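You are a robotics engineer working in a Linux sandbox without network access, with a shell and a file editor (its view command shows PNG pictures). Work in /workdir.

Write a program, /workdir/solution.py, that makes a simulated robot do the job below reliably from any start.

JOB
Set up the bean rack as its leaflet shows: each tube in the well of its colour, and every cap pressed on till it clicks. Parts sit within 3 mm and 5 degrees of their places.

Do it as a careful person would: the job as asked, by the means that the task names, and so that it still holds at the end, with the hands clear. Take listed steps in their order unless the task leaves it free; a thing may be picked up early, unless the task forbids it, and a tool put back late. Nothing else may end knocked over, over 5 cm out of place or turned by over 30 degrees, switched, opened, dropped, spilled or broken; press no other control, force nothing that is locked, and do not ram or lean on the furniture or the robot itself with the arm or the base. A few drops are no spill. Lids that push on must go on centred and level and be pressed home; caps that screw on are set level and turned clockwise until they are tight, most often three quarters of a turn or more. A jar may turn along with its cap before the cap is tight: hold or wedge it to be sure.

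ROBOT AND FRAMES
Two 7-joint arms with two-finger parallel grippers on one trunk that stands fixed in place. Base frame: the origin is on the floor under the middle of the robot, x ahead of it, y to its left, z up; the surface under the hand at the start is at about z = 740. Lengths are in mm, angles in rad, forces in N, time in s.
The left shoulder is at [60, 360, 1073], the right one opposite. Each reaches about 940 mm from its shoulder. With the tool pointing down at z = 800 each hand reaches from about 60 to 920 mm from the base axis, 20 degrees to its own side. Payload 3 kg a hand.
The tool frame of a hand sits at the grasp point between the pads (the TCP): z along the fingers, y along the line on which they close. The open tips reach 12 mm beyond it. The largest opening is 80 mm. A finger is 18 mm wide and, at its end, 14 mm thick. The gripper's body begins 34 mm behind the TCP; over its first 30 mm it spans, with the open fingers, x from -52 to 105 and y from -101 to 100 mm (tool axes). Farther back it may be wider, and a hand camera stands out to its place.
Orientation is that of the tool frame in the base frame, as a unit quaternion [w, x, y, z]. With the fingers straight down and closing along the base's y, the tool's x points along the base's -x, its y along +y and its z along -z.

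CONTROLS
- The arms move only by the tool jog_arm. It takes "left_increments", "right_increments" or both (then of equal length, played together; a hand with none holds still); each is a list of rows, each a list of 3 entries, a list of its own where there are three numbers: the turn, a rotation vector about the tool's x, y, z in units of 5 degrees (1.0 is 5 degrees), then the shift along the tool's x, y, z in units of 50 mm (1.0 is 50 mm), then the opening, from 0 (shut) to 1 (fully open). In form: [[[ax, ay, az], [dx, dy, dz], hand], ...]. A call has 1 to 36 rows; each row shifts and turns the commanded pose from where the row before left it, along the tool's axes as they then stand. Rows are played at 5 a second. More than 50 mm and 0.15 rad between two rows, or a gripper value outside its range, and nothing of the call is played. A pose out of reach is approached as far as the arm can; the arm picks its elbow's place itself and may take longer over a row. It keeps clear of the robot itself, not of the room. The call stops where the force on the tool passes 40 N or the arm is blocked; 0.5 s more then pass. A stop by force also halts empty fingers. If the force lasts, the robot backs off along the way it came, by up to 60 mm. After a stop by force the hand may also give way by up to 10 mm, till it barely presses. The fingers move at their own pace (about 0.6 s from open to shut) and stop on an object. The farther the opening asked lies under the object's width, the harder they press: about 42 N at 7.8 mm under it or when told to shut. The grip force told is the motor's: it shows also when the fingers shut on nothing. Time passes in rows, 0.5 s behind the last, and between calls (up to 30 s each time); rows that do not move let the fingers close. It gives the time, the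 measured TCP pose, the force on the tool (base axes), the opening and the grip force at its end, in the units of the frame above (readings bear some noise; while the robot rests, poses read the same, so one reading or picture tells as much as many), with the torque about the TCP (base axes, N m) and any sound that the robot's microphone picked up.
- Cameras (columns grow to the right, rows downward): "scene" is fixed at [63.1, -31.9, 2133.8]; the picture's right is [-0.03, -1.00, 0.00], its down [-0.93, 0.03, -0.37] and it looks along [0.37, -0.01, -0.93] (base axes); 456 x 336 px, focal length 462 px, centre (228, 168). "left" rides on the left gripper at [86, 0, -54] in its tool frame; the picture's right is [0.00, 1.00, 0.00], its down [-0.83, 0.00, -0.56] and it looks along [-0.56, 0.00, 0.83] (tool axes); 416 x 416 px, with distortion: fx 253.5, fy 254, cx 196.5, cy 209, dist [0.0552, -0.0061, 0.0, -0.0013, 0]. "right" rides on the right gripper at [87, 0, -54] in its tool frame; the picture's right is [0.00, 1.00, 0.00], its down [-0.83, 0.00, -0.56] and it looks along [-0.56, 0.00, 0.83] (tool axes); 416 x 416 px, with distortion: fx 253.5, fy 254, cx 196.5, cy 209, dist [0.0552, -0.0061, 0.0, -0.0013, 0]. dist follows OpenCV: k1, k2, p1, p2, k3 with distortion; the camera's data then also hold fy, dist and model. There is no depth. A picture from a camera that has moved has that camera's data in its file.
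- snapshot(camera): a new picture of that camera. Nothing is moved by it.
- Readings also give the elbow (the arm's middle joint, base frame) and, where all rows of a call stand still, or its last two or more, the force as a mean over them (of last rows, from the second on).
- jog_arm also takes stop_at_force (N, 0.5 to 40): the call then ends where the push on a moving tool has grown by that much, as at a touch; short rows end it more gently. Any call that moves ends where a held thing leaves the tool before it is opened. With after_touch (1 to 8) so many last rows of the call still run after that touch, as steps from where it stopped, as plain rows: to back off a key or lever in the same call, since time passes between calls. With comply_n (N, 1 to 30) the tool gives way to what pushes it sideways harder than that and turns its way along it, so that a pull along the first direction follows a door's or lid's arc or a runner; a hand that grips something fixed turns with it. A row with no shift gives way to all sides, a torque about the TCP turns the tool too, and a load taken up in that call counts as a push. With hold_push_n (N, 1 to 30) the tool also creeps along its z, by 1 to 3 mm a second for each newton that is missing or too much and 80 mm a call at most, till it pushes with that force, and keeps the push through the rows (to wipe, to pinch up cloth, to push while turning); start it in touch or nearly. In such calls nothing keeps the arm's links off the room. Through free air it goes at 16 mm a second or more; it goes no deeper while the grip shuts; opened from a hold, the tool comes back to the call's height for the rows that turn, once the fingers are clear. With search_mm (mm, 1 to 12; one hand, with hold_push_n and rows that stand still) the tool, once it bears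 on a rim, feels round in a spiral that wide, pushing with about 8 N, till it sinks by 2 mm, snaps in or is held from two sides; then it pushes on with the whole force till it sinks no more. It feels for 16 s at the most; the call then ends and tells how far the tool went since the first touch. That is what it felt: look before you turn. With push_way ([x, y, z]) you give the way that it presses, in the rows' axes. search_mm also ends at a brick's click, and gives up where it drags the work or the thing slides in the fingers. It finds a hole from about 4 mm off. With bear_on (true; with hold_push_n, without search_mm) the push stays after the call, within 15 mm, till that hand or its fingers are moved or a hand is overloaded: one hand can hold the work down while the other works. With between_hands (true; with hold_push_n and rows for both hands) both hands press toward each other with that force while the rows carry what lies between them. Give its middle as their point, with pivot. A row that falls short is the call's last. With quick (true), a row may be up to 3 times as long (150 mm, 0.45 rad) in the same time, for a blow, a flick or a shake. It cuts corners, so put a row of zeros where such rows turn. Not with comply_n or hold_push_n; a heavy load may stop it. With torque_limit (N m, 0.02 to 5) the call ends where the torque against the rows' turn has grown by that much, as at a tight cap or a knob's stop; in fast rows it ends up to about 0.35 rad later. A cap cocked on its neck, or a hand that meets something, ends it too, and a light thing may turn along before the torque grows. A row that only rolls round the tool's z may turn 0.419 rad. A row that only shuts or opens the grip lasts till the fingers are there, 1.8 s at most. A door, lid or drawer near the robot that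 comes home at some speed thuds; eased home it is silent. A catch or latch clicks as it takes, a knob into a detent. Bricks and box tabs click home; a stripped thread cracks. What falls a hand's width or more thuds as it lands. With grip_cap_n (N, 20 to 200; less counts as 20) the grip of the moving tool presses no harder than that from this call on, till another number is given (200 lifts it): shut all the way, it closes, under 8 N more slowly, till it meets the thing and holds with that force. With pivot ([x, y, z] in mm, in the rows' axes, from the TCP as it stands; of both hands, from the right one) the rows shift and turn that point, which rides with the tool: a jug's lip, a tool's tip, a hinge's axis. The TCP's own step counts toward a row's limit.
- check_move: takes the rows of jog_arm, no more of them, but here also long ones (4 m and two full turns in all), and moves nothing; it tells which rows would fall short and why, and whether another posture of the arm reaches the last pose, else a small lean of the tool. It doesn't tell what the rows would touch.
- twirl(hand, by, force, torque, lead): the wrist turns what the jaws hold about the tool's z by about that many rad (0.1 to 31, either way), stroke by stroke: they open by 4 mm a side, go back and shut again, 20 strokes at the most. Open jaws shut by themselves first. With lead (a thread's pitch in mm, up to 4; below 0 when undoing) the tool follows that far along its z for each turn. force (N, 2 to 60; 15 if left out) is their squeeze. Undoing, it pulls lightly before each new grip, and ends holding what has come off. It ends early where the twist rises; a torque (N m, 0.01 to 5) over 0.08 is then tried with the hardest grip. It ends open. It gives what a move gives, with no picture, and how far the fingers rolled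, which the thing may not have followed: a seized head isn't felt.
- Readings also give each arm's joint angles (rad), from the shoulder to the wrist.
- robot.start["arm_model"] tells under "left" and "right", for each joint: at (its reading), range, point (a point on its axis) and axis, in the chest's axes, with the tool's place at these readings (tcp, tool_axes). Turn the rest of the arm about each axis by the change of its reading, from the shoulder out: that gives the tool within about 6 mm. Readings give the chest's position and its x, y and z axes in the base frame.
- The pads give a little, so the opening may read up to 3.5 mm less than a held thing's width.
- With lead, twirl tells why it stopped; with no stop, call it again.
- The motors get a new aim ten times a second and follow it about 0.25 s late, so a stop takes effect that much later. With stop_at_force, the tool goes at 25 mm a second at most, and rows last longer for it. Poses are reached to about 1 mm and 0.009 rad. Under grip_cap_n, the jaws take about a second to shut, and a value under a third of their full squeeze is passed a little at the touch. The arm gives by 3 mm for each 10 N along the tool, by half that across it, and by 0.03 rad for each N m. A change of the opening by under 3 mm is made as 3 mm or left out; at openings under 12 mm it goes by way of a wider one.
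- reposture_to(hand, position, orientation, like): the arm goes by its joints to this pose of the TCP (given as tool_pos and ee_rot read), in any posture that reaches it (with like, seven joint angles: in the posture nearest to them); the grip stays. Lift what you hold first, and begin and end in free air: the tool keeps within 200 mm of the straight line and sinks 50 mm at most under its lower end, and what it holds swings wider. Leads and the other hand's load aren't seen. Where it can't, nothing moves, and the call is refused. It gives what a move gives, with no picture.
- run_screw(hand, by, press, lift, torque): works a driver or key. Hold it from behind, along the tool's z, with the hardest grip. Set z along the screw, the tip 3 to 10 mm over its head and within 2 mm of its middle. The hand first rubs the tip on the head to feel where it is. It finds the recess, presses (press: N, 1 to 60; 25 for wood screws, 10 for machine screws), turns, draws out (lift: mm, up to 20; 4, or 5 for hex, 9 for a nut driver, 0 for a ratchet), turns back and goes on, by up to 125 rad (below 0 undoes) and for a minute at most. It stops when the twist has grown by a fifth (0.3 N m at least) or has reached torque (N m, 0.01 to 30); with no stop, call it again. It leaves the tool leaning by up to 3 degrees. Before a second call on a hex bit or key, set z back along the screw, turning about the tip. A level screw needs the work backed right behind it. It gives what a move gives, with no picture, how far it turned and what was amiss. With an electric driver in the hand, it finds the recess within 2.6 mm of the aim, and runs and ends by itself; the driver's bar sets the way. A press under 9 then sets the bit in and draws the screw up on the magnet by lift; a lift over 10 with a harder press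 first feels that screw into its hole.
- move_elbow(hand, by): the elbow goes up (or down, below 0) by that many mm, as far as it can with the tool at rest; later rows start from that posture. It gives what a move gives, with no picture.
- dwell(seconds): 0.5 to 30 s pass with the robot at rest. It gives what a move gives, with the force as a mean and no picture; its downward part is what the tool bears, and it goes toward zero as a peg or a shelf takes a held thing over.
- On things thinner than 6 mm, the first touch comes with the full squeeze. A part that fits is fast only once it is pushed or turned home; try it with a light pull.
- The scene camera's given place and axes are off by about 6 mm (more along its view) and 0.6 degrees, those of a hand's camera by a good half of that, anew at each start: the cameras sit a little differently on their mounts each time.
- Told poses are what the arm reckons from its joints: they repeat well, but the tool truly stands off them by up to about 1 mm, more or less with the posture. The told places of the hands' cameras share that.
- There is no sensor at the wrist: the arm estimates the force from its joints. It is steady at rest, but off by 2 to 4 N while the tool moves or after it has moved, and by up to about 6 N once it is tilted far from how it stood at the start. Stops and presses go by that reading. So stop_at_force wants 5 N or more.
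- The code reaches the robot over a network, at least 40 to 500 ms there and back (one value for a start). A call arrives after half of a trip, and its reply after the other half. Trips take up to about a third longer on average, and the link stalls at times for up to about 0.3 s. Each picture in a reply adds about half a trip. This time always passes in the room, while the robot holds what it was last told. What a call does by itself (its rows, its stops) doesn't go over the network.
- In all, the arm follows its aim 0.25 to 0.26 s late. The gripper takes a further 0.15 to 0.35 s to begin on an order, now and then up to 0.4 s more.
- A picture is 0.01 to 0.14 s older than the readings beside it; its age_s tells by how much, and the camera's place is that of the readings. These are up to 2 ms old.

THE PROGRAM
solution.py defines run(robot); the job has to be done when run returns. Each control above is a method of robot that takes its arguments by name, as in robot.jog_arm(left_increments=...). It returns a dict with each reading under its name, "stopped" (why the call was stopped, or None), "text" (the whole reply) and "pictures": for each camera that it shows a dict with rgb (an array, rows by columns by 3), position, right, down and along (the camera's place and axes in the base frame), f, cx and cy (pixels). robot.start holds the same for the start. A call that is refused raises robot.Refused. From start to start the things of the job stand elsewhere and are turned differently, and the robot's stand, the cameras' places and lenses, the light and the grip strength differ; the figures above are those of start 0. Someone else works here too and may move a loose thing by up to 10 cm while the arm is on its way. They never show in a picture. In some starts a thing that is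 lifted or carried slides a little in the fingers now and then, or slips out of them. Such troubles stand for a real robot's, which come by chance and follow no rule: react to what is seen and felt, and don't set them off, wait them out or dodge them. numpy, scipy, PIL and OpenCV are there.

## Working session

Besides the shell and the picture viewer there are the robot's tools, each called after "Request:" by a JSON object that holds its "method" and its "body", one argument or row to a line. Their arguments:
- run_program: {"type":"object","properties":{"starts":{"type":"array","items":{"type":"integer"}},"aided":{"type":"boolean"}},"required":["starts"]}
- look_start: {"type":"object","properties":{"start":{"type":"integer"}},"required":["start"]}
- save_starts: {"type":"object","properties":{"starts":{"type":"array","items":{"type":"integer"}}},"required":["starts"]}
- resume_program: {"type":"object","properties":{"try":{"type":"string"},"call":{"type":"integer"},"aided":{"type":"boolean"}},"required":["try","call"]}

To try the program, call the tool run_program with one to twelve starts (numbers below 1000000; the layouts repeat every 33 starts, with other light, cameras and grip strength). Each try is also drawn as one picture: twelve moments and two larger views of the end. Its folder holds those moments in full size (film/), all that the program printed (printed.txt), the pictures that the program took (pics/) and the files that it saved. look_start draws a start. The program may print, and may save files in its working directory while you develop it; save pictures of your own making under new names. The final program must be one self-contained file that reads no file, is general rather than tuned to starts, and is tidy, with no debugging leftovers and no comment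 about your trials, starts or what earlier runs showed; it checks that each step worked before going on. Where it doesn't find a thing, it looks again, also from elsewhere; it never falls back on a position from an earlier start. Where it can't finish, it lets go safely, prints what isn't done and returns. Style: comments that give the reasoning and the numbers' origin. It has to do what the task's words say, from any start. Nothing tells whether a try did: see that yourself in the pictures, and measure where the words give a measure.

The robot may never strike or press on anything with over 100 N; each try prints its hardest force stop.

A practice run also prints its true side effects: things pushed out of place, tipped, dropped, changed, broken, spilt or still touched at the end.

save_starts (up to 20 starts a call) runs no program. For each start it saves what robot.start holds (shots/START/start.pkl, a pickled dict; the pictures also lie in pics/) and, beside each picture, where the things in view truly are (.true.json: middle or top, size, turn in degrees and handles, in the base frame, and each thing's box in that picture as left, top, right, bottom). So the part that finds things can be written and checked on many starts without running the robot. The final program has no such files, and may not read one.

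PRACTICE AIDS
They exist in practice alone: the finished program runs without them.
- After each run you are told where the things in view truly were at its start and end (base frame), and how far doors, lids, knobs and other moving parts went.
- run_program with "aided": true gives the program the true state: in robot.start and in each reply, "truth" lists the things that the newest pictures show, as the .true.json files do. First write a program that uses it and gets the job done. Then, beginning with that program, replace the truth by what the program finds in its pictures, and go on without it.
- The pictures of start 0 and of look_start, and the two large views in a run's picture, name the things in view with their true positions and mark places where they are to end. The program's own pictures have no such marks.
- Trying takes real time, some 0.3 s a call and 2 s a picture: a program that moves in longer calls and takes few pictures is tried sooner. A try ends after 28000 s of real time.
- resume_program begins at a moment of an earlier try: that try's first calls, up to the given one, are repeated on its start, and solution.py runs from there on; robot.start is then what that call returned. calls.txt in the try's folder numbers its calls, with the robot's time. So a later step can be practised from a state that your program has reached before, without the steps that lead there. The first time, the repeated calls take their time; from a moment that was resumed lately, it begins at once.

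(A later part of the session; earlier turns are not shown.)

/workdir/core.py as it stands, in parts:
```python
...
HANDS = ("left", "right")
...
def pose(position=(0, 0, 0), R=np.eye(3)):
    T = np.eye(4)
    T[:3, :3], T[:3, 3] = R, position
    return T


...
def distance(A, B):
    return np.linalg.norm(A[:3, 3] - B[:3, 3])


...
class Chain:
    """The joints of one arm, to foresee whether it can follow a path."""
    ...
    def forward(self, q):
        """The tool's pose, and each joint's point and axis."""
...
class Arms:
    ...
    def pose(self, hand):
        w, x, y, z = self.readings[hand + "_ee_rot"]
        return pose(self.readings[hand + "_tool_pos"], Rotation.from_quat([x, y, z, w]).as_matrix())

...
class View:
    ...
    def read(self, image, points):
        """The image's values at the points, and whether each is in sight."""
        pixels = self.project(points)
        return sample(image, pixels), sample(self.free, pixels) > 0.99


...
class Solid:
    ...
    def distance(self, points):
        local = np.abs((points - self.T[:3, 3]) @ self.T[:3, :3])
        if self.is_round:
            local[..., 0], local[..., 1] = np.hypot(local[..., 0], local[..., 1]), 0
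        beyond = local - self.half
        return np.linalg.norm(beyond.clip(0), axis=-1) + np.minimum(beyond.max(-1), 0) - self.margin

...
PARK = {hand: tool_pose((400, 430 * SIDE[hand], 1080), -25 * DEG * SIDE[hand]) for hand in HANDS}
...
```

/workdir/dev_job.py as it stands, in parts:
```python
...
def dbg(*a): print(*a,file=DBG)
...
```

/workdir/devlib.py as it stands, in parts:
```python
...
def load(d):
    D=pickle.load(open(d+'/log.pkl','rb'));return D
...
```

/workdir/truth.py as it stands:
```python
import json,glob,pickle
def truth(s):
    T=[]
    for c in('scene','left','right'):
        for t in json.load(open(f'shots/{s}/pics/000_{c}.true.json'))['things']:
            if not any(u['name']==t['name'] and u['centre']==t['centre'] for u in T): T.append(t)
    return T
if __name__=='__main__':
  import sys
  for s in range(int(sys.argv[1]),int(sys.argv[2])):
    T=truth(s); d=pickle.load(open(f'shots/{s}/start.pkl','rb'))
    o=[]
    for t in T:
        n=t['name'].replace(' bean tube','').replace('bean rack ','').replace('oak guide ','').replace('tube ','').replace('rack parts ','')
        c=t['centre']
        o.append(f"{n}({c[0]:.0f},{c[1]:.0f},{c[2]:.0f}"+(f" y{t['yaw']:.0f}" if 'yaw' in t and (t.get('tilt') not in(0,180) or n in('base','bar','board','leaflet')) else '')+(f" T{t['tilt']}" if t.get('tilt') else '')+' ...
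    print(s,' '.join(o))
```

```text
start 70: the program crashed; ended at 1038 s after 480 calls; force stops 0; side effects: none; picture: runs/017_start70/film.png
truly, at the start (base frame, mm): bean rack base middle [749.0, -8.0, 788.0], turned -90.0 degrees; oak guide bar middle [615.0, -8.0, 770.0], turned -90.0 degrees; red bean tube middle [637.0, 314.0, 788.0], turned -81.0 degrees; yellow bean tube middle [806.0, 188.0, 803.0], turned -18.0 degrees; green bean tube middle [575.0, 252.0, 804.0], turned -118.0 degrees; blue bean tube middle [796.0, 246.0, 803.0], turned 116.0 degrees; purple bean tube middle [689.0, 182.0, 803.0], turned -90.0 degrees; tube cap middle [547.0, -144.0, 758.0], turned -117.0 degrees; tube cap middle [585.0, -237.0, 765.0], turned -109.0 degrees; tube cap middle [869.0, 44.0, 749.0], turned 97.0 degrees; tube cap middle [657.0, -286.0, 765.0], turned -36.0 degrees; tube cap middle [681.0, -203.0, 765.0], turned 38.0 degrees; rack parts board middle [690.0, -8.0, 752.0], turned -90.0 degrees; bean rack leaflet middle [944.0, -300.0, 873.0], turned -92.0 degrees
truly, at the end (base frame, mm): bean rack base middle [379.0, -10.0, 772.0], turned -90.0 degrees; oak guide bar middle [385.0, -10.0, 797.0], turned -90.0 degrees; red bean tube middle [384.0, 91.0, 800.0], turned -79.0 degrees; yellow bean tube middle [384.0, 41.0, 800.0], turned -62.0 degrees; green bean tube middle [384.0, -9.0, 800.0], turned -147.0 degrees; blue bean tube middle [386.0, -60.0, 800.0], turned 43.0 degrees; purple bean tube middle [385.0, -109.0, 800.0], turned -135.0 degrees; tube cap middle [384.0, 91.0, 842.0], turned 176.0 degrees; tube cap middle [384.0, -9.0, 842.0], turned -78.0 degrees; tube cap middle [869.0, 44.0, 749.0], turned 97.0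 degrees; tube cap middle [384.0, 41.0, 842.0], turned 10.0 degrees; tube cap middle [386.0, -60.0, 842.0], turned 68.0 degrees; rack parts board middle [690.0, -8.0, 752.0], turned -90.0 degrees
Looking again, as the cap for the blue tube is out of reach
Looking again, as the cap for the blue tube is out of reach
Looking again, as the cap for the purple tube is out of reach
Looking again, as the cap for the purple tube is out of reach
Looking again, as the cap for the purple tube is out of reach
Looking again, as the cap for the purple tube is out of reach
Looking again, as the cap for the purple tube is out of reach
Looking again, as the cap for the purple tube is out of reach
Traceback (most recent call last):
  File "solution.py", line 1815, in run
    job.do();job.finish()
    ~~~~~~^^
  File "solution.py", line 1712, in do
    self.survey()
    ~~~~~~~~~~~^^
  File "solution.py", line 1804, in g
    try: r=f(self,*a,**k)
           ~^^^^^^^^^^^^^
  File "solution.py", line 1368, in survey
    self.take_stock(views)
    ~~~~~~~~~~~~~~~^^^^^^^
  File "solution.py", line 1387, in take_stock
    self.check_seats()
    ~~~~~~~~~~~~~~~~^^
  File "solution.py", line 1804, in g
    try: r=f(self,*a,**k)
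           ~^^^^^^^^^^^^^
  File "solution.py", line 1409, in check_seats
    room, views = self.room, self.rack_views()
                             ~~~~~~~~~~~~~~~^^
  File "solution.py", line 1358, in rack_views
    return self.tour(hand, stations)
           ~~~~~~~~~^^^^^^^^^^^^^^^^
  File "solution.py", line 1346, in tour
    views.append(self.look(hand))
                 ~~~~~~~~~^^^^^^
  File "solution.py", line 1793, in look
    reply=self.arms.note(self.robot.snapshot(camera=hand));p=dict(reply['pictures'][hand])
                         ~~~~~~~~~~~~~~~~~~~^^^^^^^^^^^^^
  File "solution.py", line 1777, in f
    if s.n>CAP: raise RuntimeError('call cap')
                ^^^^^^^^^^^^^^^^^^^^^^^^^^^^^^
RuntimeError: call cap

start 71: the program crashed; ended at 1130 s after 480 calls; force stops 0; side effects: none; picture: runs/017_start71/film.png
truly, at the start (base frame, mm): bean rack base middle [784.0, 27.0, 785.0], turned 0.0 degrees; oak guide bar middle [567.0, -53.0, 770.0], turned -88.0 degrees; red bean tube middle [445.0, 97.0, 755.0], turned 94.0 degrees; yellow bean tube middle [681.0, 142.0, 803.0], turned -111.0 degrees; green bean tube middle [548.0, 229.0, 804.0], turned 55.0 degrees; blue bean tube middle [636.0, 208.0, 803.0], turned 39.0 degrees; purple bean tube middle [640.0, -121.0, 804.0], turned -30.0 degrees; tube cap middle [688.0, -391.0, 749.0], turned 174.0 degrees; tube cap middle [723.0, -178.0, 765.0], turned -163.0 degrees; tube cap middle [711.0, -60.0, 765.0], turned -119.0 degrees; tube cap middle [552.0, -310.0, 765.0], turned -177.0 degrees; tube cap middle [456.0, -253.0, 749.0], turned -77.0 degrees; rack parts board middle [642.0, -50.0, 752.0], turned -88.0 degrees; bean rack leaflet middle [903.0, -333.0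, 873.0], turned -89.0 degrees
truly, at the end (base frame, mm): bean rack base middle [328.0, 11.0, 772.0], turned -88.0 degrees; oak guide bar middle [333.0, 11.0, 797.0], turned -88.0 degrees; red bean tube middle [330.0, 111.0, 800.0], turned 120.0 degrees; yellow bean tube middle [332.0, 62.0, 800.0], turned -143.0 degrees; green bean tube middle [334.0, 11.0, 800.0], turned 40.0 degrees; blue bean tube middle [336.0, -39.0, 800.0], turned -4.0 degrees; purple bean tube middle [338.0, -88.0, 800.0], turned 5.0 degrees; tube cap middle [688.0, -391.0, 749.0], turned 174.0 degrees; tube cap middle [330.0, 111.0, 842.0], turned -100.0 degrees; tube cap middle [332.0, 62.0, 842.0], turned -87.0 degrees; tube cap middle [334.0, 11.0, 842.0], turned -149.0 degrees; tube cap middle [456.0, -253.0, 749.0], turned -77.0 degrees; rack parts board middle [642.0, -50.0, 752.0], turned -88.0 degrees; red napkin middle [603.0, -529.0, 748.0], its own corners [[572.0, -402.0, 741.0], [641.0, -584.0, 754.0], [619.0, -482.0, 755.0], [730.0, -535.0, 749.0]], 36% lying open; almond cookie box middle [335.0, -720.0, 759.0], turned -3.0 degrees
Looking again, as the fingers missed the base
Looking again, as the seat of the purple tube is not where it was
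Looking again, as the seat of the purple tube is not where it was
Looking again, as the fingers missed the cap for the green tube
Looking again, as the cap for the blue tube is not where it was
Looking again, as the cap for the blue tube is not where it was
Looking again, as the cap for the blue tube is not where it was
Looking again, as the cap for the blue tube is not where it was
Traceback (most recent call last):
  File "solution.py", line 1815, in run
    job.do();job.finish()
    ~~~~~~^^
  File "solution.py", line 1712, in do
    self.survey()
    ~~~~~~~~~~~^^
  File "solution.py", line 1804, in g
    try: r=f(self,*a,**k)
           ~^^^^^^^^^^^^^
  File "solution.py", line 1366, in survey
    views += self.tour(hand, [tool_pose((x, s * y, z), s * yaw * DEG, tilt * DEG)
             ~~~~~~~~~^^^^^^^^^^^^^^^^^^^^^^^^^^^^^^^^^^^^^^^^^^^^^^^^^^^^^^^^^^^
  File "solution.py", line 1346, in tour
    views.append(self.look(hand))
                 ~~~~~~~~~^^^^^^
  File "solution.py", line 1793, in look
    reply=self.arms.note(self.robot.snapshot(camera=hand));p=dict(reply['pictures'][hand])
                         ~~~~~~~~~~~~~~~~~~~^^^^^^^^^^^^^
  File "solution.py", line 1777, in f
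    if s.n>CAP: raise RuntimeError('call cap')
                ^^^^^^^^^^^^^^^^^^^^^^^^^^^^^^
RuntimeError: call cap

start 72: the program ran to its end; ended at 675 s after 341 calls; force stops 0; side effects: none; picture: runs/017_start72/film.png
truly, at the start (base frame, mm): bean rack base middle [699.0, -50.0, 788.0], turned -90.0 degrees; oak guide bar middle [565.0, -50.0, 770.0], turned -90.0 degrees; red bean tube middle [464.0, 33.0, 788.0], turned -30.0 degrees; yellow bean tube middle [836.0, 162.0, 755.0], turned 89.0 degrees; green bean tube middle [540.0, 199.0, 804.0], turned -85.0 degrees; blue bean tube middle [713.0, 209.0, 803.0], turned 134.0 degrees; purple bean tube middle [645.0, 183.0, 803.0], turned -41.0 degrees; tube cap middle [568.0, -296.0, 765.0], turned -144.0 degrees; tube cap middle [497.0, -171.0, 758.0], turned 172.0 degrees; tube cap middle [499.0, -27.0, 758.0], turned -99.0 degrees; tube cap middle [627.0, -177.0, 765.0], turned -95.0 degrees; tube cap middle [732.0, -320.0, 765.0], turned -147.0 degrees; rack parts board middle [640.0, -50.0, 752.0], turned -90.0 degrees; bean rack leaflet middle [899.0, -245.0, 873.0], turned -86.0 degrees
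truly, at the end (base frame, mm): bean rack base middle [330.0, 0.0, 772.0], turned -90.0 degrees; oak guide bar middle [336.0, 0.0, 797.0], turned -90.0 degrees; red bean tube middle [337.0, 100.0, 800.0], turned -48.0 degrees; yellow bean tube middle [336.0, 50.0, 800.0], turned 38.0 degrees; green bean tube middle [337.0, 0.0, 800.0], turned -114.0 degrees; blue bean tube middle [337.0, -50.0, 800.0], turned 74.0 degrees; purple bean tube middle [336.0, -101.0, 800.0], turned -85.0 degrees; tube cap middle [336.0, 50.0, 842.0], turned -87.0 degrees; tube cap middle [336.0, -101.0, 842.0], turned -150.0 degrees; tube cap middle [337.0, -50.0, 842.0], turned -52.0 degrees; tube cap middle [337.0, 0.0, 842.0], turned -50.0 degrees; tube cap middle [337.0, 100.0, 842.0], turned -72.0 degrees; red napkin middle [603.0, -529.0, 748.0], its own corners [[572.0, -402.0, 741.0], [641.0, -584.0, 754.0], [619.0, -482.0, 755.0], [730.0, -535.0, 749.0]], 36% lying open; almond cookie box middle [335.0, -720.0, 759.0], turned -3.0 degrees
Looking again, as the guide bar has left the fingers
Looking again, as the cap for the blue tube was not found
The rack is set up, and all five caps have clicked.

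start 73: the program crashed; ended at 1165 s after 480 calls; force stops 0; side effects: br cap3 is still touched; picture: runs/017_start73/film.png
truly, at the start (base frame, mm): bean rack base middle [699.0, 50.0, 788.0], turned -90.0 degrees; oak guide bar middle [565.0, 50.0, 770.0], turned -90.0 degrees; red bean tube middle [559.0, 237.0, 804.0], turned 39.0 degrees; yellow bean tube middle [745.0, 282.0, 803.0], turned -23.0 degrees; green bean tube middle [482.0, 243.0, 788.0], turned -32.0 degrees; blue bean tube middle [726.0, 232.0, 803.0], turned 12.0 degrees; purple bean tube middle [672.0, 265.0, 803.0], turned -161.0 degrees; tube cap middle [528.0, -171.0, 765.0], turned -65.0 degrees; tube cap middle [637.0, -206.0, 765.0], turned -162.0 degrees; tube cap middle [732.0, -288.0, 749.0], turned -107.0 degrees; tube cap middle [513.0, -244.0, 757.0], turned 44.0 degrees; tube cap middle [497.0, 23.0, 758.0], turned 18.0 degrees; red napkin middle [603.0, -429.0, 748.0], its own corners [[572.0, -302.0, 741.0], [641.0, -484.0, 754.0], [619.0, -382.0, 755.0], [730.0, -435.0, 749.0]], 36% lying open; rack parts board middle [640.0, 50.0, 752.0], turned -90.0 degrees; bean rack leaflet middle [888.0, -206.0, 873.0], turned -89.0 degrees
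truly, at the end (base frame, mm): bean rack base middle [328.0, 0.0, 772.0], turned -90.0 degrees; oak guide bar middle [334.0, 0.0, 797.0], turned -90.0 degrees; yellow bean tube middle [334.0, 50.0, 800.0], turned -38.0 degrees; green bean tube middle [334.0, 0.0, 800.0], turned -63.0 degrees; blue bean tube middle [334.0, -49.0, 800.0], turned -33.0 degrees; purple bean tube middle [334.0, -100.0, 800.0], turned 154.0 degrees; tube cap middle [527.0, -170.0, 765.0], turned -65.0 degrees; tube cap middle [636.0, -206.0, 765.0], turned -162.0 degrees; tube cap middle [732.0, -288.0, 749.0], turned -107.0 degrees; tube cap middle [398.0, -431.0, 1080.0], turned 13.0 degrees; tube cap middle [334.0, 99.0, 842.0], turned 88.0 degrees; rack parts board middle [640.0, 50.0, 752.0], turned -90.0 degrees; almond cookie box middle [335.0, -620.0, 759.0], turned -3.0 degrees; red napkin middle [603.0, -429.0, 748.0], its own corners [[572.0, -302.0, 741.0], [641.0, -484.0, 754.0], [619.0, -382.0, 755.0], [730.0, -435.0, 749.0]], 36% lying open; shipping label middle [575.0, -675.0, 815.0], turned -90.0 degrees; sugar cube box middle [458.0, -670.0, 755.0], turned -87.0 degrees
there is no place to leave the cap for the yellow tube
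Looking again, as there is no place to leave the cap for the yellow tube
Looking again, as there is no place to leave the cap for the yellow tube
Looking again, as there is no place to leave the cap for the yellow tube
Looking again, as there is no place to leave the cap for the yellow tube
Looking again, as there is no place to leave the cap for the yellow tube
Looking again, as there is no place to leave the cap for the yellow tube
Looking again, as there is no place to leave the cap for the yellow tube
Looking again, as there is no place to leave the cap for the yellow tube
Traceback (most recent call last):
  File "solution.py", line 1815, in run
    job.do();job.finish()
    ~~~~~~^^
  File "solution.py", line 1712, in do
    self.survey()
    ~~~~~~~~~~~^^
  File "solution.py", line 1804, in g
    try: r=f(self,*a,**k)
           ~^^^^^^^^^^^^^
  File "solution.py", line 1366, in survey
    views += self.tour(hand, [tool_pose((x, s * y, z), s * yaw * DEG, tilt * DEG)
             ~~~~~~~~~^^^^^^^^^^^^^^^^^^^^^^^^^^^^^^^^^^^^^^^^^^^^^^^^^^^^^^^^^^^
  File "solution.py", line 1345, in tour
    if self.go(hand, station):
       ~~~~~~~^^^^^^^^^^^^^^^
  File "solution.py", line 1310, in go
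    self.carry(hand, route)
    ~~~~~~~~~~^^^^^^^^^^^^^
  File "solution.py", line 1299, in carry
    self.arms.travel(hand, path)
    ~~~~~~~~~~~~~~~~^^^^^^^^^^^^
  File "solution.py", line 268, in travel
    stop, T = self.play(hand, path), self.pose(hand)
              ~~~~~~~~~^^^^^^^^^^^^
  File "solution.py", line 1786, in play
    q=self.joints(hand);T0=self.aim[hand];r=_play(self,hand,path,**o)
                                            ~~~~~^^^^^^^^^^^^^^^^^^^^
  File "solution.py", line 259, in play
    stop = self.note(self.robot.jog_arm(**{hand + "_increments": self.rows(hand, part)}, **options))["stopped"]
                     ~~~~~~~~~~~~~~~~~~^^^^^^^^^^^^^^^^^^^^^^^^^^^^^^^^^^^^^^^^^^^^^^^^^^^^^^^^^^^^
  File "solution.py", line 1777, in f
    if s.n>CAP: raise RuntimeError('call cap')
                ^^^^^^^^^^^^^^^^^^^^^^^^^^^^^^
RuntimeError: call cap

start 74: the program ran to its end; ended at 458 s after 248 calls; force stops 0; side effects: none; picture: runs/017_start74/film.png
truly, at the start (base frame, mm): bean rack base middle [775.0, -13.0, 786.0], turned 9.0 degrees; oak guide bar middle [565.0, -65.0, 770.0], turned -89.0 degrees; red bean tube middle [564.0, 158.0, 804.0], turned 151.0 degrees; yellow bean tube middle [673.0, 117.0, 803.0], turned 88.0 degrees; green bean tube middle [547.0, 266.0, 788.0], turned -166.0 degrees; blue bean tube middle [722.0, 80.0, 803.0], turned -169.0 degrees; purple bean tube middle [752.0, 195.0, 803.0], turned -71.0 degrees; tube cap middle [553.0, -354.0, 765.0], turned -145.0 degrees; tube cap middle [691.0, -317.0, 765.0], turned 91.0 degrees; tube cap middle [735.0, -177.0, 765.0], turned 129.0 degrees; tube cap middle [618.0, -352.0, 765.0], turned -154.0 degrees; tube cap middle [659.0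, -209.0, 765.0], turned -72.0 degrees; rack parts board middle [640.0, -63.0, 752.0], turned -89.0 degrees; bean rack leaflet middle [913.0, -334.0, 873.0], turned -91.0 degrees
truly, at the end (base frame, mm): bean rack base middle [341.0, -20.0, 772.0], turned 92.0 degrees; oak guide bar middle [336.0, -19.0, 797.0], turned -88.0 degrees; red bean tube middle [339.0, -119.0, 799.0], turned 121.0 degrees; yellow bean tube middle [338.0, -69.0, 799.0], turned 43.0 degrees; green bean tube middle [337.0, -19.0, 799.0], turned 150.0 degrees; blue bean tube middle [335.0, 31.0, 799.0], turned -167.0 degrees; purple bean tube middle [333.0, 81.0, 800.0], turned -115.0 degrees; tube cap middle [338.0, -69.0, 842.0], turned -99.0 degrees; tube cap middle [335.0, 31.0, 842.0], turned 153.0 degrees; tube cap middle [339.0, -119.0, 842.0], turned 160.0 degrees; tube cap middle [333.0, 81.0, 842.0], turned -122.0 degrees; tube cap middle [337.0, -19.0, 842.0], turned -40.0 degrees; red napkin middle [603.0, -529.0, 748.0], its own corners [[572.0, -402.0, 741.0], [641.0, -584.0, 754.0], [619.0, -482.0, 755.0], [730.0, -535.0, 749.0]], 36% lying open; almond cookie box middle [335.0, -720.0, 759.0], turned -3.0 degrees
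The rack is set up, and all five caps have clicked.

start 75: the program crashed; ended at 1062 s after 480 calls; force stops 0; side effects: br cap0 is still touched; picture: runs/017_start75/film.png
truly, at the start (base frame, mm): bean rack base middle [699.0, 50.0, 788.0], turned -90.0 degrees; oak guide bar middle [565.0, 50.0, 770.0], turned -90.0 degrees; red bean tube middle [592.0, 402.0, 755.0], turned 180.0 degrees; yellow bean tube middle [835.0, 282.0, 755.0], turned -89.0 degrees; green bean tube middle [520.0, 269.0, 804.0], turned 173.0 degrees; blue bean tube middle [700.0, 286.0, 803.0], turned 88.0 degrees; purple bean tube middle [628.0, 204.0, 804.0], turned -4.0 degrees; tube cap middle [529.0, -254.0, 757.0], turned 132.0 degrees; tube cap middle [729.0, -221.0, 765.0], turned -29.0 degrees; tube cap middle [663.0, -188.0, 765.0], turned 84.0 degrees; tube cap middle [632.0, -252.0, 758.0], turned 140.0 degrees; tube cap middle [547.0, -147.0, 765.0], turned 57.0 degrees; red napkin middle [603.0, -429.0, 748.0], its own corners [[572.0, -302.0, 741.0], [641.0, -484.0, 754.0], [619.0, -382.0, 755.0], [730.0, -435.0, 749.0]], 36% lying open; bean rack leaflet middle [904.0, -239.0, 873.0], turned -92.0 degrees; rack parts board middle [640.0, 50.0, 752.0], turned -90.0 degrees
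truly, at the end (base frame, mm): bean rack base middle [330.0, 0.0, 772.0], turned -90.0 degrees; oak guide bar middle [336.0, 1.0, 797.0], turned -90.0 degrees; green bean tube middle [337.0, 1.0, 800.0], turned 126.0 degrees; blue bean tube middle [336.0, -49.0, 800.0], turned 39.0 degrees; purple bean tube middle [336.0, -99.0, 800.0], turned -49.0 degrees; tube cap middle [684.0, -261.0, 1035.0], turned 13.0 degrees; tube cap middle [632.0, -252.0, 758.0], turned 140.0 degrees; tube cap middle [547.0, -147.0, 765.0], turned 57.0 degrees; bean rack leaflet middle [904.0, -239.0, 873.0], turned -92.0 degrees; red napkin middle [603.0, -429.0, 748.0], its own corners [[572.0, -302.0, 741.0], [641.0, -484.0, 754.0], [619.0, -382.0, 755.0], [730.0, -435.0, 749.0]], 36% lying open; rack parts board middle [640.0, 50.0, 752.0], turned -90.0 degrees
Looking again, as the blue tube has left the fingers
Looking again, as there is no place to leave the cap for the green tube
Looking again, as there is no place to leave the cap for the green tube
Looking again, as there is no place to leave the cap for the green tube
Looking again, as there is no place to leave the cap for the green tube
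Looking again, as there is no place to leave the cap for the green tube
Looking again, as there is no place to leave the cap for the green tube
Looking again, as there is no place to leave the cap for the green tube
Traceback (most recent call last):
  File "solution.py", line 1815, in run
    job.do();job.finish()
    ~~~~~~^^
  File "solution.py", line 1712, in do
    self.survey()
    ~~~~~~~~~~~^^
  File "solution.py", line 1804, in g
    try: r=f(self,*a,**k)
           ~^^^^^^^^^^^^^
  File "solution.py", line 1366, in survey
    views += self.tour(hand, [tool_pose((x, s * y, z), s * yaw * DEG, tilt * DEG)
             ~~~~~~~~~^^^^^^^^^^^^^^^^^^^^^^^^^^^^^^^^^^^^^^^^^^^^^^^^^^^^^^^^^^^
  File "solution.py", line 1345, in tour
    if self.go(hand, station):
       ~~~~~~~^^^^^^^^^^^^^^^
  File "solution.py", line 1310, in go
    self.carry(hand, route)
    ~~~~~~~~~~^^^^^^^^^^^^^
  File "solution.py", line 1299, in carry
    self.arms.travel(hand, path)
    ~~~~~~~~~~~~~~~~^^^^^^^^^^^^
  File "solution.py", line 268, in travel
    stop, T = self.play(hand, path), self.pose(hand)
              ~~~~~~~~~^^^^^^^^^^^^
  File "solution.py", line 1786, in play
    q=self.joints(hand);T0=self.aim[hand];r=_play(self,hand,path,**o)
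                                            ~~~~~^^^^^^^^^^^^^^^^^^^^
  File "solution.py", line 259, in play
    stop = self.note(self.robot.jog_arm(**{hand + "_increments": self.rows(hand, part)}, **options))["stopped"]
                     ~~~~~~~~~~~~~~~~~~^^^^^^^^^^^^^^^^^^^^^^^^^^^^^^^^^^^^^^^^^^^^^^^^^^^^^^^^^^^^
  File "solution.py", line 1777, in f
    if s.n>CAP: raise RuntimeError('call cap')
                ^^^^^^^^^^^^^^^^^^^^^^^^^^^^^^
RuntimeError: call cap

start 76: the program crashed; ended at 971 s after 480 calls; force stops 0; side effects: br cap3 is still touched; picture: runs/017_start76/film.png
truly, at the start (base frame, mm): bean rack base middle [830.0, 94.0, 788.0], turned 100.0 degrees; oak guide bar middle [665.0, 100.0, 770.0], turned -90.0 degrees; red bean tube middle [717.0, 307.0, 804.0], turned -137.0 degrees; yellow bean tube middle [836.0, 346.0, 803.0], turned -175.0 degrees; green bean tube middle [630.0, 347.0, 804.0], turned 131.0 degrees; blue bean tube middle [739.0, 463.0, 755.0], turned 177.0 degrees; purple bean tube middle [720.0, 53.0, 804.0], turned -1.0 degrees; tube cap middle [793.0, -149.0, 765.0], turned -33.0 degrees; tube cap middle [714.0, -86.0, 765.0], turned 66.0 degrees; tube cap middle [729.0, -160.0, 765.0], turned -78.0 degrees; tube cap middle [657.0, -204.0, 758.0], turned 48.0 degrees; tube cap middle [625.0, -123.0, 765.0], turned -162.0 degrees; red napkin middle [703.0, -379.0, 748.0], its own corners [[672.0, -252.0, 741.0], [741.0, -434.0, 754.0], [719.0, -332.0, 755.0], [830.0, -385.0, 749.0]], 36% lying open; rack parts board middle [740.0, 100.0, 752.0], turned -90.0 degrees
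truly, at the end (base frame, mm): bean rack base middle [440.0, -24.0, 772.0], turned 90.0 degrees; oak guide bar middle [434.0, -23.0, 797.0], turned -90.0 degrees; red bean tube middle [435.0, -124.0, 800.0], turned 179.0 degrees; yellow bean tube middle [435.0, -73.0, 800.0], turned 143.0 degrees; green bean tube middle [434.0, -23.0, 800.0], turned 58.0 degrees; purple bean tube middle [434.0, 76.0, 800.0], turned 29.0 degrees; tube cap middle [435.0, -73.0, 842.0], turned 9.0 degrees; tube cap middle [434.0, -23.0, 842.0], turned 81.0 degrees; tube cap middle [435.0, -124.0, 842.0], turned -63.0 degrees; tube cap middle [397.0, -431.0, 1071.0], turned 28.0 degrees; tube cap middle [435.0, 27.0, 842.0], turned -146.0 degrees; almond cookie box middle [435.0, -570.0, 759.0], turned -3.0 degrees; ground coffee pack middle [435.0, -665.0, 760.0], turned 2.0 degrees; sugar cube box middle [558.0, -620.0, 755.0], turned -87.0 degrees; shipping label middle [675.0, -625.0, 815.0], turned -90.0 degrees; rack parts board middle [740.0, 100.0, 752.0], turned -90.0 degrees
Looking again, as the seat of the guide bar is not where it was
Looking again, as the fingers missed the cap for the red tube
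Looking again, as the seat of the cap for the blue tube is not where it was
Looking again, as there is no place to leave the cap for the purple tube
Looking again, as there is no place to leave the cap for the purple tube
Looking again, as there is no place to leave the cap for the purple tube
Traceback (most recent call last):
  File "solution.py", line 1815, in run
    job.do();job.finish()
    ~~~~~~^^
  File "solution.py", line 1712, in do
    self.survey()
    ~~~~~~~~~~~^^
  File "solution.py", line 1804, in g
    try: r=f(self,*a,**k)
           ~^^^^^^^^^^^^^
  File "solution.py", line 1368, in survey
    self.take_stock(views)
    ~~~~~~~~~~~~~~~^^^^^^^
  File "solution.py", line 1387, in take_stock
    self.check_seats()
    ~~~~~~~~~~~~~~~~^^
  File "solution.py", line 1804, in g
    try: r=f(self,*a,**k)
           ~^^^^^^^^^^^^^
  File "solution.py", line 1409, in check_seats
    room, views = self.room, self.rack_views()
                             ~~~~~~~~~~~~~~~^^
  File "solution.py", line 1358, in rack_views
    return self.tour(hand, stations)
           ~~~~~~~~~^^^^^^^^^^^^^^^^
  File "solution.py", line 1346, in tour
    views.append(self.look(hand))
                 ~~~~~~~~~^^^^^^
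  File "solution.py", line 1793, in look
    reply=self.arms.note(self.robot.snapshot(camera=hand));p=dict(reply['pictures'][hand])
                         ~~~~~~~~~~~~~~~~~~~^^^^^^^^^^^^^
  File "solution.py", line 1777, in f
    if s.n>CAP: raise RuntimeError('call cap')
                ^^^^^^^^^^^^^^^^^^^^^^^^^^^^^^
RuntimeError: call cap

start 77: the program crashed; ended at 1256 s after 480 calls; force stops 0; side effects: br cap4 is still touched; picture: runs/017_start77/film.png
truly, at the start (base frame, mm): bean rack base middle [708.0, 0.0, 788.0], turned -94.0 degrees; oak guide bar middle [572.0, -16.0, 770.0], turned -91.0 degrees; red bean tube middle [557.0, 224.0, 804.0], turned -68.0 degrees; yellow bean tube middle [772.0, 189.0, 803.0], turned -90.0 degrees; green bean tube middle [464.0, 118.0, 788.0], turned -165.0 degrees; blue bean tube middle [655.0, 232.0, 803.0], turned 71.0 degrees; purple bean tube middle [625.0, -81.0, 804.0], turned 9.0 degrees; tube cap middle [730.0, -207.0, 765.0], turned 89.0 degrees; tube cap middle [458.0, -205.0, 749.0], turned 168.0 degrees; tube cap middle [638.0, -254.0, 765.0], turned 68.0 degrees; tube cap middle [717.0, -271.0, 765.0], turned -65.0 degrees; tube cap middle [544.0, -291.0, 765.0], turned -75.0 degrees; bean rack leaflet middle [909.0, -287.0, 873.0], turned -90.0 degrees; rack parts board middle [647.0, -16.0, 752.0], turned -91.0 degrees; red napkin middle [603.0, -529.0, 748.0], its own corners [[572.0, -402.0, 741.0], [641.0, -584.0, 754.0], [619.0, -482.0, 755.0], [730.0, -535.0, 749.0]], 36% lying open
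truly, at the end (base frame, mm): bean rack base middle [323.0, 12.0, 772.0], turned -90.0 degrees; oak guide bar middle [329.0, 12.0, 797.0], turned -90.0 degrees; red bean tube middle [330.0, 112.0, 800.0], turned -82.0 degrees; yellow bean tube middle [330.0, 62.0, 800.0], turned -137.0 degrees; green bean tube middle [328.0, 12.0, 799.0], turned 56.0 degrees; blue bean tube middle [329.0, -38.0, 800.0], turned 25.0 degrees; purple bean tube middle [328.0, -88.0, 800.0], turned 47.0 degrees; tube cap middle [330.0, 62.0, 842.0], turned 149.0 degrees; tube cap middle [458.0, -205.0, 749.0], turned 168.0 degrees; tube cap middle [330.0, 112.0, 842.0], turned 113.0 degrees; tube cap middle [717.0, -271.0, 765.0], turned -65.0 degrees; tube cap middle [328.0, 15.0, 904.0], turned -19.0 degrees; rack parts board middle [647.0, -16.0, 752.0], turned -91.0 degrees
Looking again, as the base has left the fingers
Looking again, as the seat of the yellow tube is not where it was
Looking again, as the seat of the purple tube is not where it was
Looking again, as the seat of the cap for the green tube is not where it was
Looking again, as the seat of the cap for the green tube is not where it was
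Looking again, as the seat of the cap for the green tube is not where it was
Looking again, as the seat of the cap for the green tube is not where it was
Traceback (most recent call last):
  File "solution.py", line 1815, in run
    job.do();job.finish()
    ~~~~~~^^
  File "solution.py", line 1720, in do
    self.step(part)
    ~~~~~~~~~^^^^^^
  File "solution.py", line 1804, in g
    try: r=f(self,*a,**k)
           ~^^^^^^^^^^^^^
  File "solution.py", line 1705, in step
    self.install(part)
    ~~~~~~~~~~~~^^^^^^
  File "solution.py", line 1636, in install
    found = self.line_up(part, places)
  File "solution.py", line 1563, in line_up
    self.see_grip(part, view := self.look(hand))
                                ~~~~~~~~~^^^^^^
  File "solution.py", line 1793, in look
    reply=self.arms.note(self.robot.snapshot(camera=hand));p=dict(reply['pictures'][hand])
                         ~~~~~~~~~~~~~~~~~~~^^^^^^^^^^^^^
  File "solution.py", line 1777, in f
    if s.n>CAP: raise RuntimeError('call cap')
                ^^^^^^^^^^^^^^^^^^^^^^^^^^^^^^
RuntimeError: call cap
```

```bash
cd /workdir; cat > tr.py <<'E'
import sys,re
# tr.py dir [n_before] [max troubles] : context of each trouble
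d=sys.argv[1];nb=int(sys.argv[2]) if len(sys.argv)>2 else 7;mx=int(sys.argv[3]) if len(sys.argv)>3 else 3;sk=int(sys.argv[4]) if len(sys.argv)>4 else 0
L=open(d+'/dbg.txt').read().split('\n');last=-1;n=0
L=[re.sub(r'stopped in row (\d+).*',r'stop\1',re.sub(r' +',' ',l)).replace('jog_arm ','').replace('cap for the ','cap:') for l in L]
for k,l in enumerate(L):
    if '!! step' in l or '!! survey' in l:
        n+=1
        if n<=sk: continue
        if n>mx+sk: break
        for x in L[max(last+1,k-nb):k+1]: print(x[:150])
        print();last=k
E
for s in 67 73 75; do echo == $s; python3 tr.py runs/017_start$s 14 1 $([ $s = 75 ] && echo 1 || echo 0); done; cat data/sim_out.txt | cut -c1-700
```

```text
== 67
 #155 reposture_to left [ 433.8 389.7 1070.7] F[0.7 0. 1.4] gap80.0 stopped (left hand): the arm was blocked (forearm on something outside); the comma
 fit look_again v39 d[-2.8 -0.1 0.6] r[0. 1.7 1.6] sh0.89 n36
 hollow look_again -0.08
 #157 t359 close_on cap:red tube right [ 496.6 -196.3 763.8] y11 l22
 gap 35.2 grip [-0.6 0. 8. ] q [ 1.1 0.6 -0.8 2.5 -0.9 -0.2 1.2]
 #163 reposture_to left [ 424. 411.3 1069.8] F[ 0.3 0.7 -0.3] gap80.0 stopped (left hand): the arm was blocked; the commanded pose is now the measured
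 fit see_grip v40 d[ 0.6 0.4 -0.4] r[-0. 0.4 -0. ] sh0.68 n38
 fit see_grip v40 d[ 3.9 1. -1.4] r[ -0. -19.5 -0. ] sh0.88 n26
 #165 t375 hand_over cap:red tube
 #167 reposture_to left [ 401.9 418.8 1070.5] F[0.4 0.4 1.9] gap80.0 stopped (left hand): the arm was blocked; the commanded pose is now the measured 
 #167 t378 leave cap:red tube
 #169 reposture_to left [ 406.4 421.6 1074.2] F[1.4 1.2 0.8] gap80.0 stopped (left hand): the arm was blocked; the commanded pose is now the measured 
 !! leave Trouble('there is no place to leave the cap:red tube')
 !! hand_over Trouble('there is no place to leave the cap:red tube')
 !! step Trouble('there is no place to leave the cap:red tube')

== 73
 fit see_on_rack v38 d[ -0.6 -1.1 -10.8] r[-0.3 1.2 0. ] sh0.83 n58
#151 t352 step cap:yellow tube
 fit look_again v39 d[ 3.2 4.4 -1.2] r[ 9.4 -6.1 0.7] sh0.90 n49
 hollow look_again -0.07
 fit look_again v40 d[-1.6 -0.6 0.5] r[ 2.2 -1.3 9.6] sh0.84 n50
 hollow look_again -0.07
 #156 t364 close_on cap:yellow tube right [ 512.8 -241.4 761.1] y61 l25
 gap 35.3 grip [-1. 0. 6.3] q [ 0.7 0.5 -0.4 2.4 1.6 0.6 -2.2]
 fit see_grip v41 d[ 1.1 0.1 -2. ] r[-0. 0.1 -0. ] sh0.50 n36
 fit see_grip v41 d[ 4.5 -0.2 -3.1] r[ 0. -22.4 0. ] sh0.78 n23
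 #162 t377 hand_over cap:yellow tube
 #162 t377 leave cap:yellow tube
 !! leave Trouble('there is no place to leave the cap:yellow tube')
 !! hand_over Trouble('there is no place to leave the cap:yellow tube')
 !! step Trouble('there is no place to leave the cap:yellow tube')

== 75
 hollow look_again -0.07
 fit look_again v64 d[ 0.1 -3.1 0.4] r[-1.4 -0.1 5.9] sh0.90 n41
 hollow look_again -0.06
 #242 t529 close_on cap:green tube right [ 528.7 -251.5 763. ] y109 l22
 #244 right [ 529.5 -251.6 764.4] F[0.3 0.4 0.4] gap43.2 stop9
 gap 35.4 grip [ 0.3 0. 11.4] q [ 0.2 0.5 0. 2.4 1. 0.4 -2.7]
 fit see_grip v65 d[ 1.9 0.1 -0.6] r[-0. 0.1 -0. ] sh0.51 n41
 fit see_grip v65 d[13.9 -0.8 -6.8] r[ 0.1 -2.9 0.1] sh0.55 n42
 fit see_grip v66 d[ 0. 0.1 -0.6] r[0. 0. 0.] sh0.55 n40
 fit see_grip v66 d[-7.3 0.8 3. ] r[ 0. -15. 0.] sh0.88 n24
 #250 t549 hand_over cap:green tube
 #250 t549 leave cap:green tube
 !! leave Trouble('there is no place to leave the cap:green tube')
 !! hand_over Trouble('there is no place to leave the cap:green tube')
 !! step Trouble('there is no place to leave the cap:green tube')

0!! 56s bas:Ly-91l0c2>y-91l0c1@335,-2 gui:Ly-91l0c0x0>y-91l0c0 red:Ly-60l0c0>y-91l0c1 yel:Ly-45l0c0>y-91l0c0 gre:Ly-167l0c7>[y-90l45 y90l45c1]>y89l0c0 blu:Ly-45l0c0>y-106l0c1 NOPARK[-1.5  0.4  2.   2.5  0.6  0.5 -1.6]y-90l45 pur:Ly-180l12c7>[y-90l45 y90l45c2]>y104l12c1 cap:Ly-45l12c8>NOHAND cap:Ry60l0c0>y104l0c1 cap:Ry179l19c2>y119l12c1 cap:Ry60l0c0>y89l0c1 cap:Ry75l23c2>y74l12c1
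4!! 28s bas:Ry90l0c2>y90l0c0@385,-8 gui:Ry90l0c0x0>y90l0c0 red:Ly-90l0c0>y-90l0c0 yel:Ly-60l0c0>y-90l0c0 gre:Ly-60l0c0>y-90l0c0 blu:Ly-60l0c0>y-90l0c1 pur:Ly-60l0c0>y-105l0c1 cap:Ry180l25c3>y120l12c1 cap:Ry60l0c0>y90l0c1 cap:NOPICK cap:Ry45l0c0>y90l0c0 cap:Ry60l0c0>y90l0c1
8!! 108s bas:NOPICK gui:Ry91l0c0x0>y91l0c0 red:Ly-60l0c0>y-89l0c1(14s) yel:Ly-60l0c0>y-89l0c0(13s) gre:Ly-60l0c0>y-104l0c0(17s) blu:Ly-75l0c0>y-104l0c1(14s) pur:Ly-60l0c0>y-89l0c1(14s) cap:Ry45l0c0>y106l0c1(10s) cap:Ry45l0c0>y106l0c1(8s) cap:Ry45l0c0>y91l0c0 cap:Ry45l0c0>y91l0c0 cap:Ry60l0c0>y91l0c1
10!! 13s bas:NOPICK gui:Ly-90l0c0x25>y-90l0c0 red:Ly-45l0c0>y-75l0c0 yel:Ly-45l0c0>y-90l0c0 gre:Ly-45l0c0>y-90l0c0 blu:Ly87l0c7>[y-90l45 y90l45c1]>y90l0c0 pur:Ly-75l0c0>y-90l0c1 cap:Ry60l0c0>y90l0c1 cap:Ry75l0c0>y90l0c1 cap:Ry60l0c0>y90l0c0 cap:Ry90l23c2>y90l12c1 cap:Ry75l0c0>y75l0c0
12!! 40s bas:Ly-90l6c4>y-90l6c1@435,-0 gui:Ly-90l0c0x0>y-90l0c0 red:Ly-60l0c0>y-75l0c0 yel:Ly-93l24c25>NOHAND gre:Ly-60l0c0>y-90l0c0 blu:Ly-60l0c2>y-90l0c1 pur:Ly-95l12c31>NOHAND cap:Ry60l0c0>y90l0c1 cap:Ry166l26c2>y105l12c1 cap:Ry60l0c0>y90l0c0 R cap:Ry45l0c6>[y90l105 y-15l75c5]>y-75l0c1(14s) R cap:Ry90l18c1>y75l12c1
14!! 32s bas:Ly-89l0c2>y-89l0c1@385,21 gui:Ly-89l0c0x0>y-89l0c0 red:Ly-60l0c0>y-89l0c1 yel:NOPICK gre:Ly178l0c7>[y-90l45 y90l45c1]>y91l0c0 R blu:Ly179l12c10>[y-90l45 y90l45c2]>y76l12c0 NOPARK[ 2.3  0.  -1.5  2.6  0.4  0.4 -0.9]y76l12 pur:Ly-60l0c0>y-104l0c1 cap:Ry60l0c0>y106l0c2 cap:Ry167l25c2>y106l12c1 cap:Ry45l0c0>y91l0c1 cap:Ry60l0c0>y91l0c0 cap:Ry60l0c0>y91l0c0
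16!! 48s bas:Ly-87l0c2>y-90l0c6@305,-0(15s) gui:Ry90l0c0x0>y90l0c0 red:Ly-60l0c0>y-105l0c1 yel:Ry178l24c24>NOHAND gre:Ly-75l0c0>y-105l0c0 blu:Ly-75l0c0>y-90l0c1 NOPARK[-1.7  0.4  2.3  2.6  0.9  0.2 -2. ]y-100l45 pur:Ly-174l12c7>[y-100l45 y97l52c2]>y120l12c1 cap:Ry14l25c2>y75l12c1 cap:Ry76l26c3>y45l12c1 EXC Traceback (most recent call last):
  File "/workdir/sim.py", line 60, in one
    play(h,m.route);play(h,segment(a.aim[h],m.tool,30));p.T=m.tool@p.grip;p.hand=None;p.seated=True
                    ~~~~^^^^^^^^^^^^^^^^^^^^^^^^^^^^^^^
  File "/workdir/sim.py", line 32, in play
    if tr is None: raise Trouble('follow')
                   ^^^^^^^^^^^^^^^^^^^^^^^
core.Trouble: follow

25!! 46s bas:Ry-89l18c6>y91l18c1@383,-22 gui:Ry91l0c0x0>y91l0c0 red:Ly-60l0c0>y-104l0c2 yel:NOPICK gre:Ly-75l0c0>y-89l0c1 blu:Ly-45l24c4>y-89l24c1(13s) pur:Ly-60l0c0>y-89l0c0 cap:Ry30l0c0>y76l0c1 cap:Ry30l0c0>y91l0c0 cap:Ry60l0c0>y91l0c0 cap:Ry167l23c2>y106l12c1 cap:Ry75l0c0>y106l0c1
26!! 57s bas:Ly-90l0c2>y-90l0c0@335,-0 gui:Ly-90l0c0x0>y-90l0c0 red:Ly-60l0c0>y-90l0c1 yel:Ly-60l0c0>y-90l0c1 gre:Ly-79l12c8>[y110l60 y78l53c5]>y90l12c0(9s) blu:Ly-45l0c0>y-105l0c1 pur:Ly-103l0c7>[y-90l45 y90l45c1]>y90l0c1(8s) cap:Ry45l0c6>[y120l90 y-45l90c5]>y-75l0c1 R cap:Ry45l0c6>[y120l90 y-45l90c5]>y-75l0c0 cap:Ly-0l0c27>NOHAND cap:Ry60l0c0>y90l0c0 cap:Ry60l0c0>y90l0c1
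29!! 13s bas:Ly-90l25c7>y-90l25c2@335,25 gui:Ly-90l12c1x24>y-90l12c0 red:Ly-75l0c0>y-90l0c1 yel:Ly-60l0c0>y-90l0c1 gre:Ly-60l0c0>y-90l0c0 blu:Ly-75l0c0>y-105l0c1 R pur:Ly-180l12c8>[y-90l45 y90l45c2]>y105l12c1 EXC Traceback (most recent call last):
  File "/workdir/sim.py", line 61, in one
    play(h,segment(m.tool,shifted(m.tool,Z*75),30))
    ~~~~^^^^^^^^^^^^^^^^^^^^^^^^^^^^^^^^^^^^^^^^^^^
  File "/workdir/sim.py", line 32, in play
    if tr is None: raise Trouble('follow')
                   ^^^^^^^^^^^^^^^^^^^^^^^
core.Trouble: follow

30!! 15s bas:NOPICK gui:Ly-90l0c1x50>y-90l0c0 R red:Ly-180l0c7>[y-90l45 y90l45c1]>y90l0c1 R yel:Ly-60l0c0>y-90l0c0 gre:Ly-60l0c0>y-90l0c0 blu:Ly-60l0c0>y-90l0c1 pur:Ry75l0c0>y90l0c0 cap:Ry30l0c0>y105l0c1 cap:Ry45l0c0>y90l0c1 cap:Ry60l0c0>y90l0c0 cap:Ry166l26c2>y90l12c1 cap:Ry30l0c0>y90l0c0
31!! 34s bas:Ry91l0c2>y91l0c1@343,-20 gui:Ry91l0c0x0>y91l0c0 red:Ly-178l0c7>[y-90l45 y90l45c1]>y91l0c1 yel:Ly-60l0c0>y-89l0c0 gre:Ly3l0c7>[y-90l45 y90l45c1]>y91l0c0 R R blu:Ly4l12c7>[y-100l45 y70l63c2]>y76l0c1 pur:Ly179l24c24>NOHAND cap:Ry45l0c0>y106l0c1 cap:Ry60l0c0>y106l0c1 cap:Ry15l21c2>y76l12c1 cap:Ry1l10c3>y76l24c3 cap:Ry45l0c0>y91l0c1
```

```bash
cd /workdir && grep -c blocked runs/017_*/dbg.txt | tr '\n' ' '; echo; grep -n -B9 -m1 blocked runs/017_start67/dbg.txt | cut -c1-190; grep -h reposture runs/017_*/dbg.txt | grep -v blocked | wc -l; ls runs/017_start67/film; cat > /tmp/a.py <<'E'
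import sys;sys.path.insert(0,'/workdir')
from devlib import *
D=load('runs/017_start67');st=D['start'];chest=pose(st["chest position"],np.array(st["chest axes"]).T);C={h:Chain(st['arm_model'][h],chest) for h in HANDS}
print(st['chest position'])
for h,q,T0,path,q1,r in [j for j in D['jogs'] if j[0]=='left']:
    if distance(path[-1],PARK[h])<5 or distance(T0,PARK[h])<50: print(h,T0[:3,3],q,'->',path[-1][:3,3],q1,'elbow',C[h].forward(q1)[1][3],r)
E
python3 /tmp/a.py | head -14
```

```text
runs/017_start66/dbg.txt:0 runs/017_start67/dbg.txt:10 runs/017_start68/dbg.txt:0 runs/017_start69/dbg.txt:0 runs/017_start70/dbg.txt:0 runs/017_start71/dbg.txt:0 runs/017_start72/dbg.txt:0 runs/017_start73/dbg.txt:0 runs/017_start74/dbg.txt:0 runs/017_start75/dbg.txt:0 runs/017_start76/dbg.txt:0 runs/017_start77/dbg.txt:0 
91-  #124 t276 close_on purple tube left [441.4 -35.7 755.5] y-146 l0
92-    gap 28.3 grip [ 0.1  0.  -0.6] q [ 0.4  0.6  0.3  2.1 -0.5  0.4 -1.4]
93-  #128 t283 hand_over purple tube
94-    fit see_grip v34 d[-0.3 -0.2  0.4] r[-0.   0.3  0.3] sh0.91 n11
95-    fit see_grip v34 d[ 2.5 -0.2 -0.1] r[-0.   2.2  0.3] sh1.00 n11
96-    lead hand_over 0.00
97-    fit hand_over v35 d[-0.6 -1.7  1. ] r[-2.7 -0.1 -0.2] sh0.92 n50
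98-  #132 t293 close_on purple tube right [ 478.8  -22.  1003.1] y90 l44
99-    gap 29.4 grip [-0.8  0.  31.7] q [ 1.  -0.  -0.5  2.4  1.2  0.7 -2. ]
100:    #139 reposture_to left [ 423.7  388.4 1064.4] F[-0.3 -1.1  0.5] gap80.0  stopped (left hand): the arm was blocked (forearm on something outside); the commanded pose is now the measur
16
00_0s.png
01_43s.png
02_96s.png
03_142s.png
04_200s.png
05_251s.png
06_363s.png
07_451s.png
08_628s.png
09_867s.png
10_967s.png
11_1084s.png
[-0.0, -0.1, 1073.0]
left [ 640.1  159.8 1019.6] [ 0.2  0.2  0.1  1.9 -0.   1.   1.3] -> [ 400.  430. 1080.] [ 0.  -0.7 -0.2  2.7 -0.1  1.1 -0.5] elbow [ -68.8  383.9 1372.3] None
left [ 400.2  429.7 1079.5] [ 0.  -0.7 -0.2  2.7 -0.1  1.1 -0.5] -> [693.6   6.1 873.4] [ 0.4  0.8  0.1  1.4 -0.1  0.9 -0.6] elbow [ 309.3  233.5 1241.8] None
left [ 479.8   63.8 1043.8] [-1.4  0.6  1.9  2.5  0.4  0.4 -1.4] -> [ 400.  430. 1080.] [-2.4  0.9  2.4  2.6 -0.6  1.3 -0.1] elbow [ -65.6  540.2 1314.8] None
left [ 423.7  388.4 1064.4] [-2.2  0.8  2.2  2.5 -0.5  1.4 -0.3] -> [ 400.  430. 1080.] [-2.4  0.9  2.4  2.6 -0.6  1.3 -0.1] elbow [ -67.   544.5 1310.8] None
left [ 391.1  401.9 1044.7] [-2.2  0.8  2.3  2.6 -0.7  1.5 -0. ] -> [ 400.  430. 1080.] [-2.3  1.   2.3  2.6 -0.7  1.4 -0. ] elbow [ -58.8  574.  1289.3] None
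left [ 402.   421.  1062.6] [-2.3  0.9  2.3  2.6 -0.6  1.4 -0. ] -> [ 400.  430. 1080.] [-2.4  1.   2.3  2.6 -0.7  1.4 -0. ] elbow [ -60.1  566.3 1296. ] None
left [ 433.8  389.7 1070.7] [-2.2  0.8  2.3  2.5 -0.6  1.3 -0.2] -> [ 400.  430. 1080.] [-2.4  1.   2.3  2.6 -0.6  1.4 -0.1] elbow [ -62.9  557.9 1301.9] None
left [ 424.   411.3 1069.8] [-2.2  0.9  2.3  2.5 -0.7  1.4 -0.1] -> [ 400.  430. 1080.] [-2.3  1.   2.3  2.6 -0.7  1.4 -0. ] elbow [ -57.7  574.8 1289.1] None
left [ 401.9  418.8 1070.5] [-2.3  1.   2.3  2.6 -0.7  1.4 -0.1] -> [ 400.  430. 1080.] [-2.3  1.   2.3  2.6 -0.7  1.4 -0. ] elbow [ -57.5  576.1 1287.8] None
left [ 406.4  421.6 1074.2] [-2.3  1.   2.3  2.6 -0.7  1.4 -0. ] -> [ 420.  230. 1080.] [-2.   0.6  2.4  2.4 -0.3  1.3  0.6] elbow [  59.2  487.8 1373.6] None
left [ 640.4  160.2 1020.4] [-1.8 -0.5  2.   1.9  0.5  1.1  1. ] -> [ 400.  430. 1080.] [-1.9  0.6  2.1  2.4 -0.6  1.1  0.7] elbow [  79.4  523.8 1354.8] stopped in row 10 (left hand): the arm was blocked (forearm on something outside); the commanded pose is now the measured one
left [ 640.1  159.9 1020.1] [-0.5  0.4  0.9  1.9 -0.3  1.1  1.5] -> [ 400.  430. 1080.] [-0.6 -0.7  0.4  2.7  0.2  1.2 -0.9] elbow [ -41.8  257.1 1365.9] None
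left [ 400.   429.5 1079.8] [ 0.  -0.7 -0.2  2.7 -0.1  1.1 -0.5] -> [273.1 -64.  936. ] [ 0.3 -0.   0.8  2.5  0.   0.7  1.1] elbow [  92.8  287.6 1389.8] None
```

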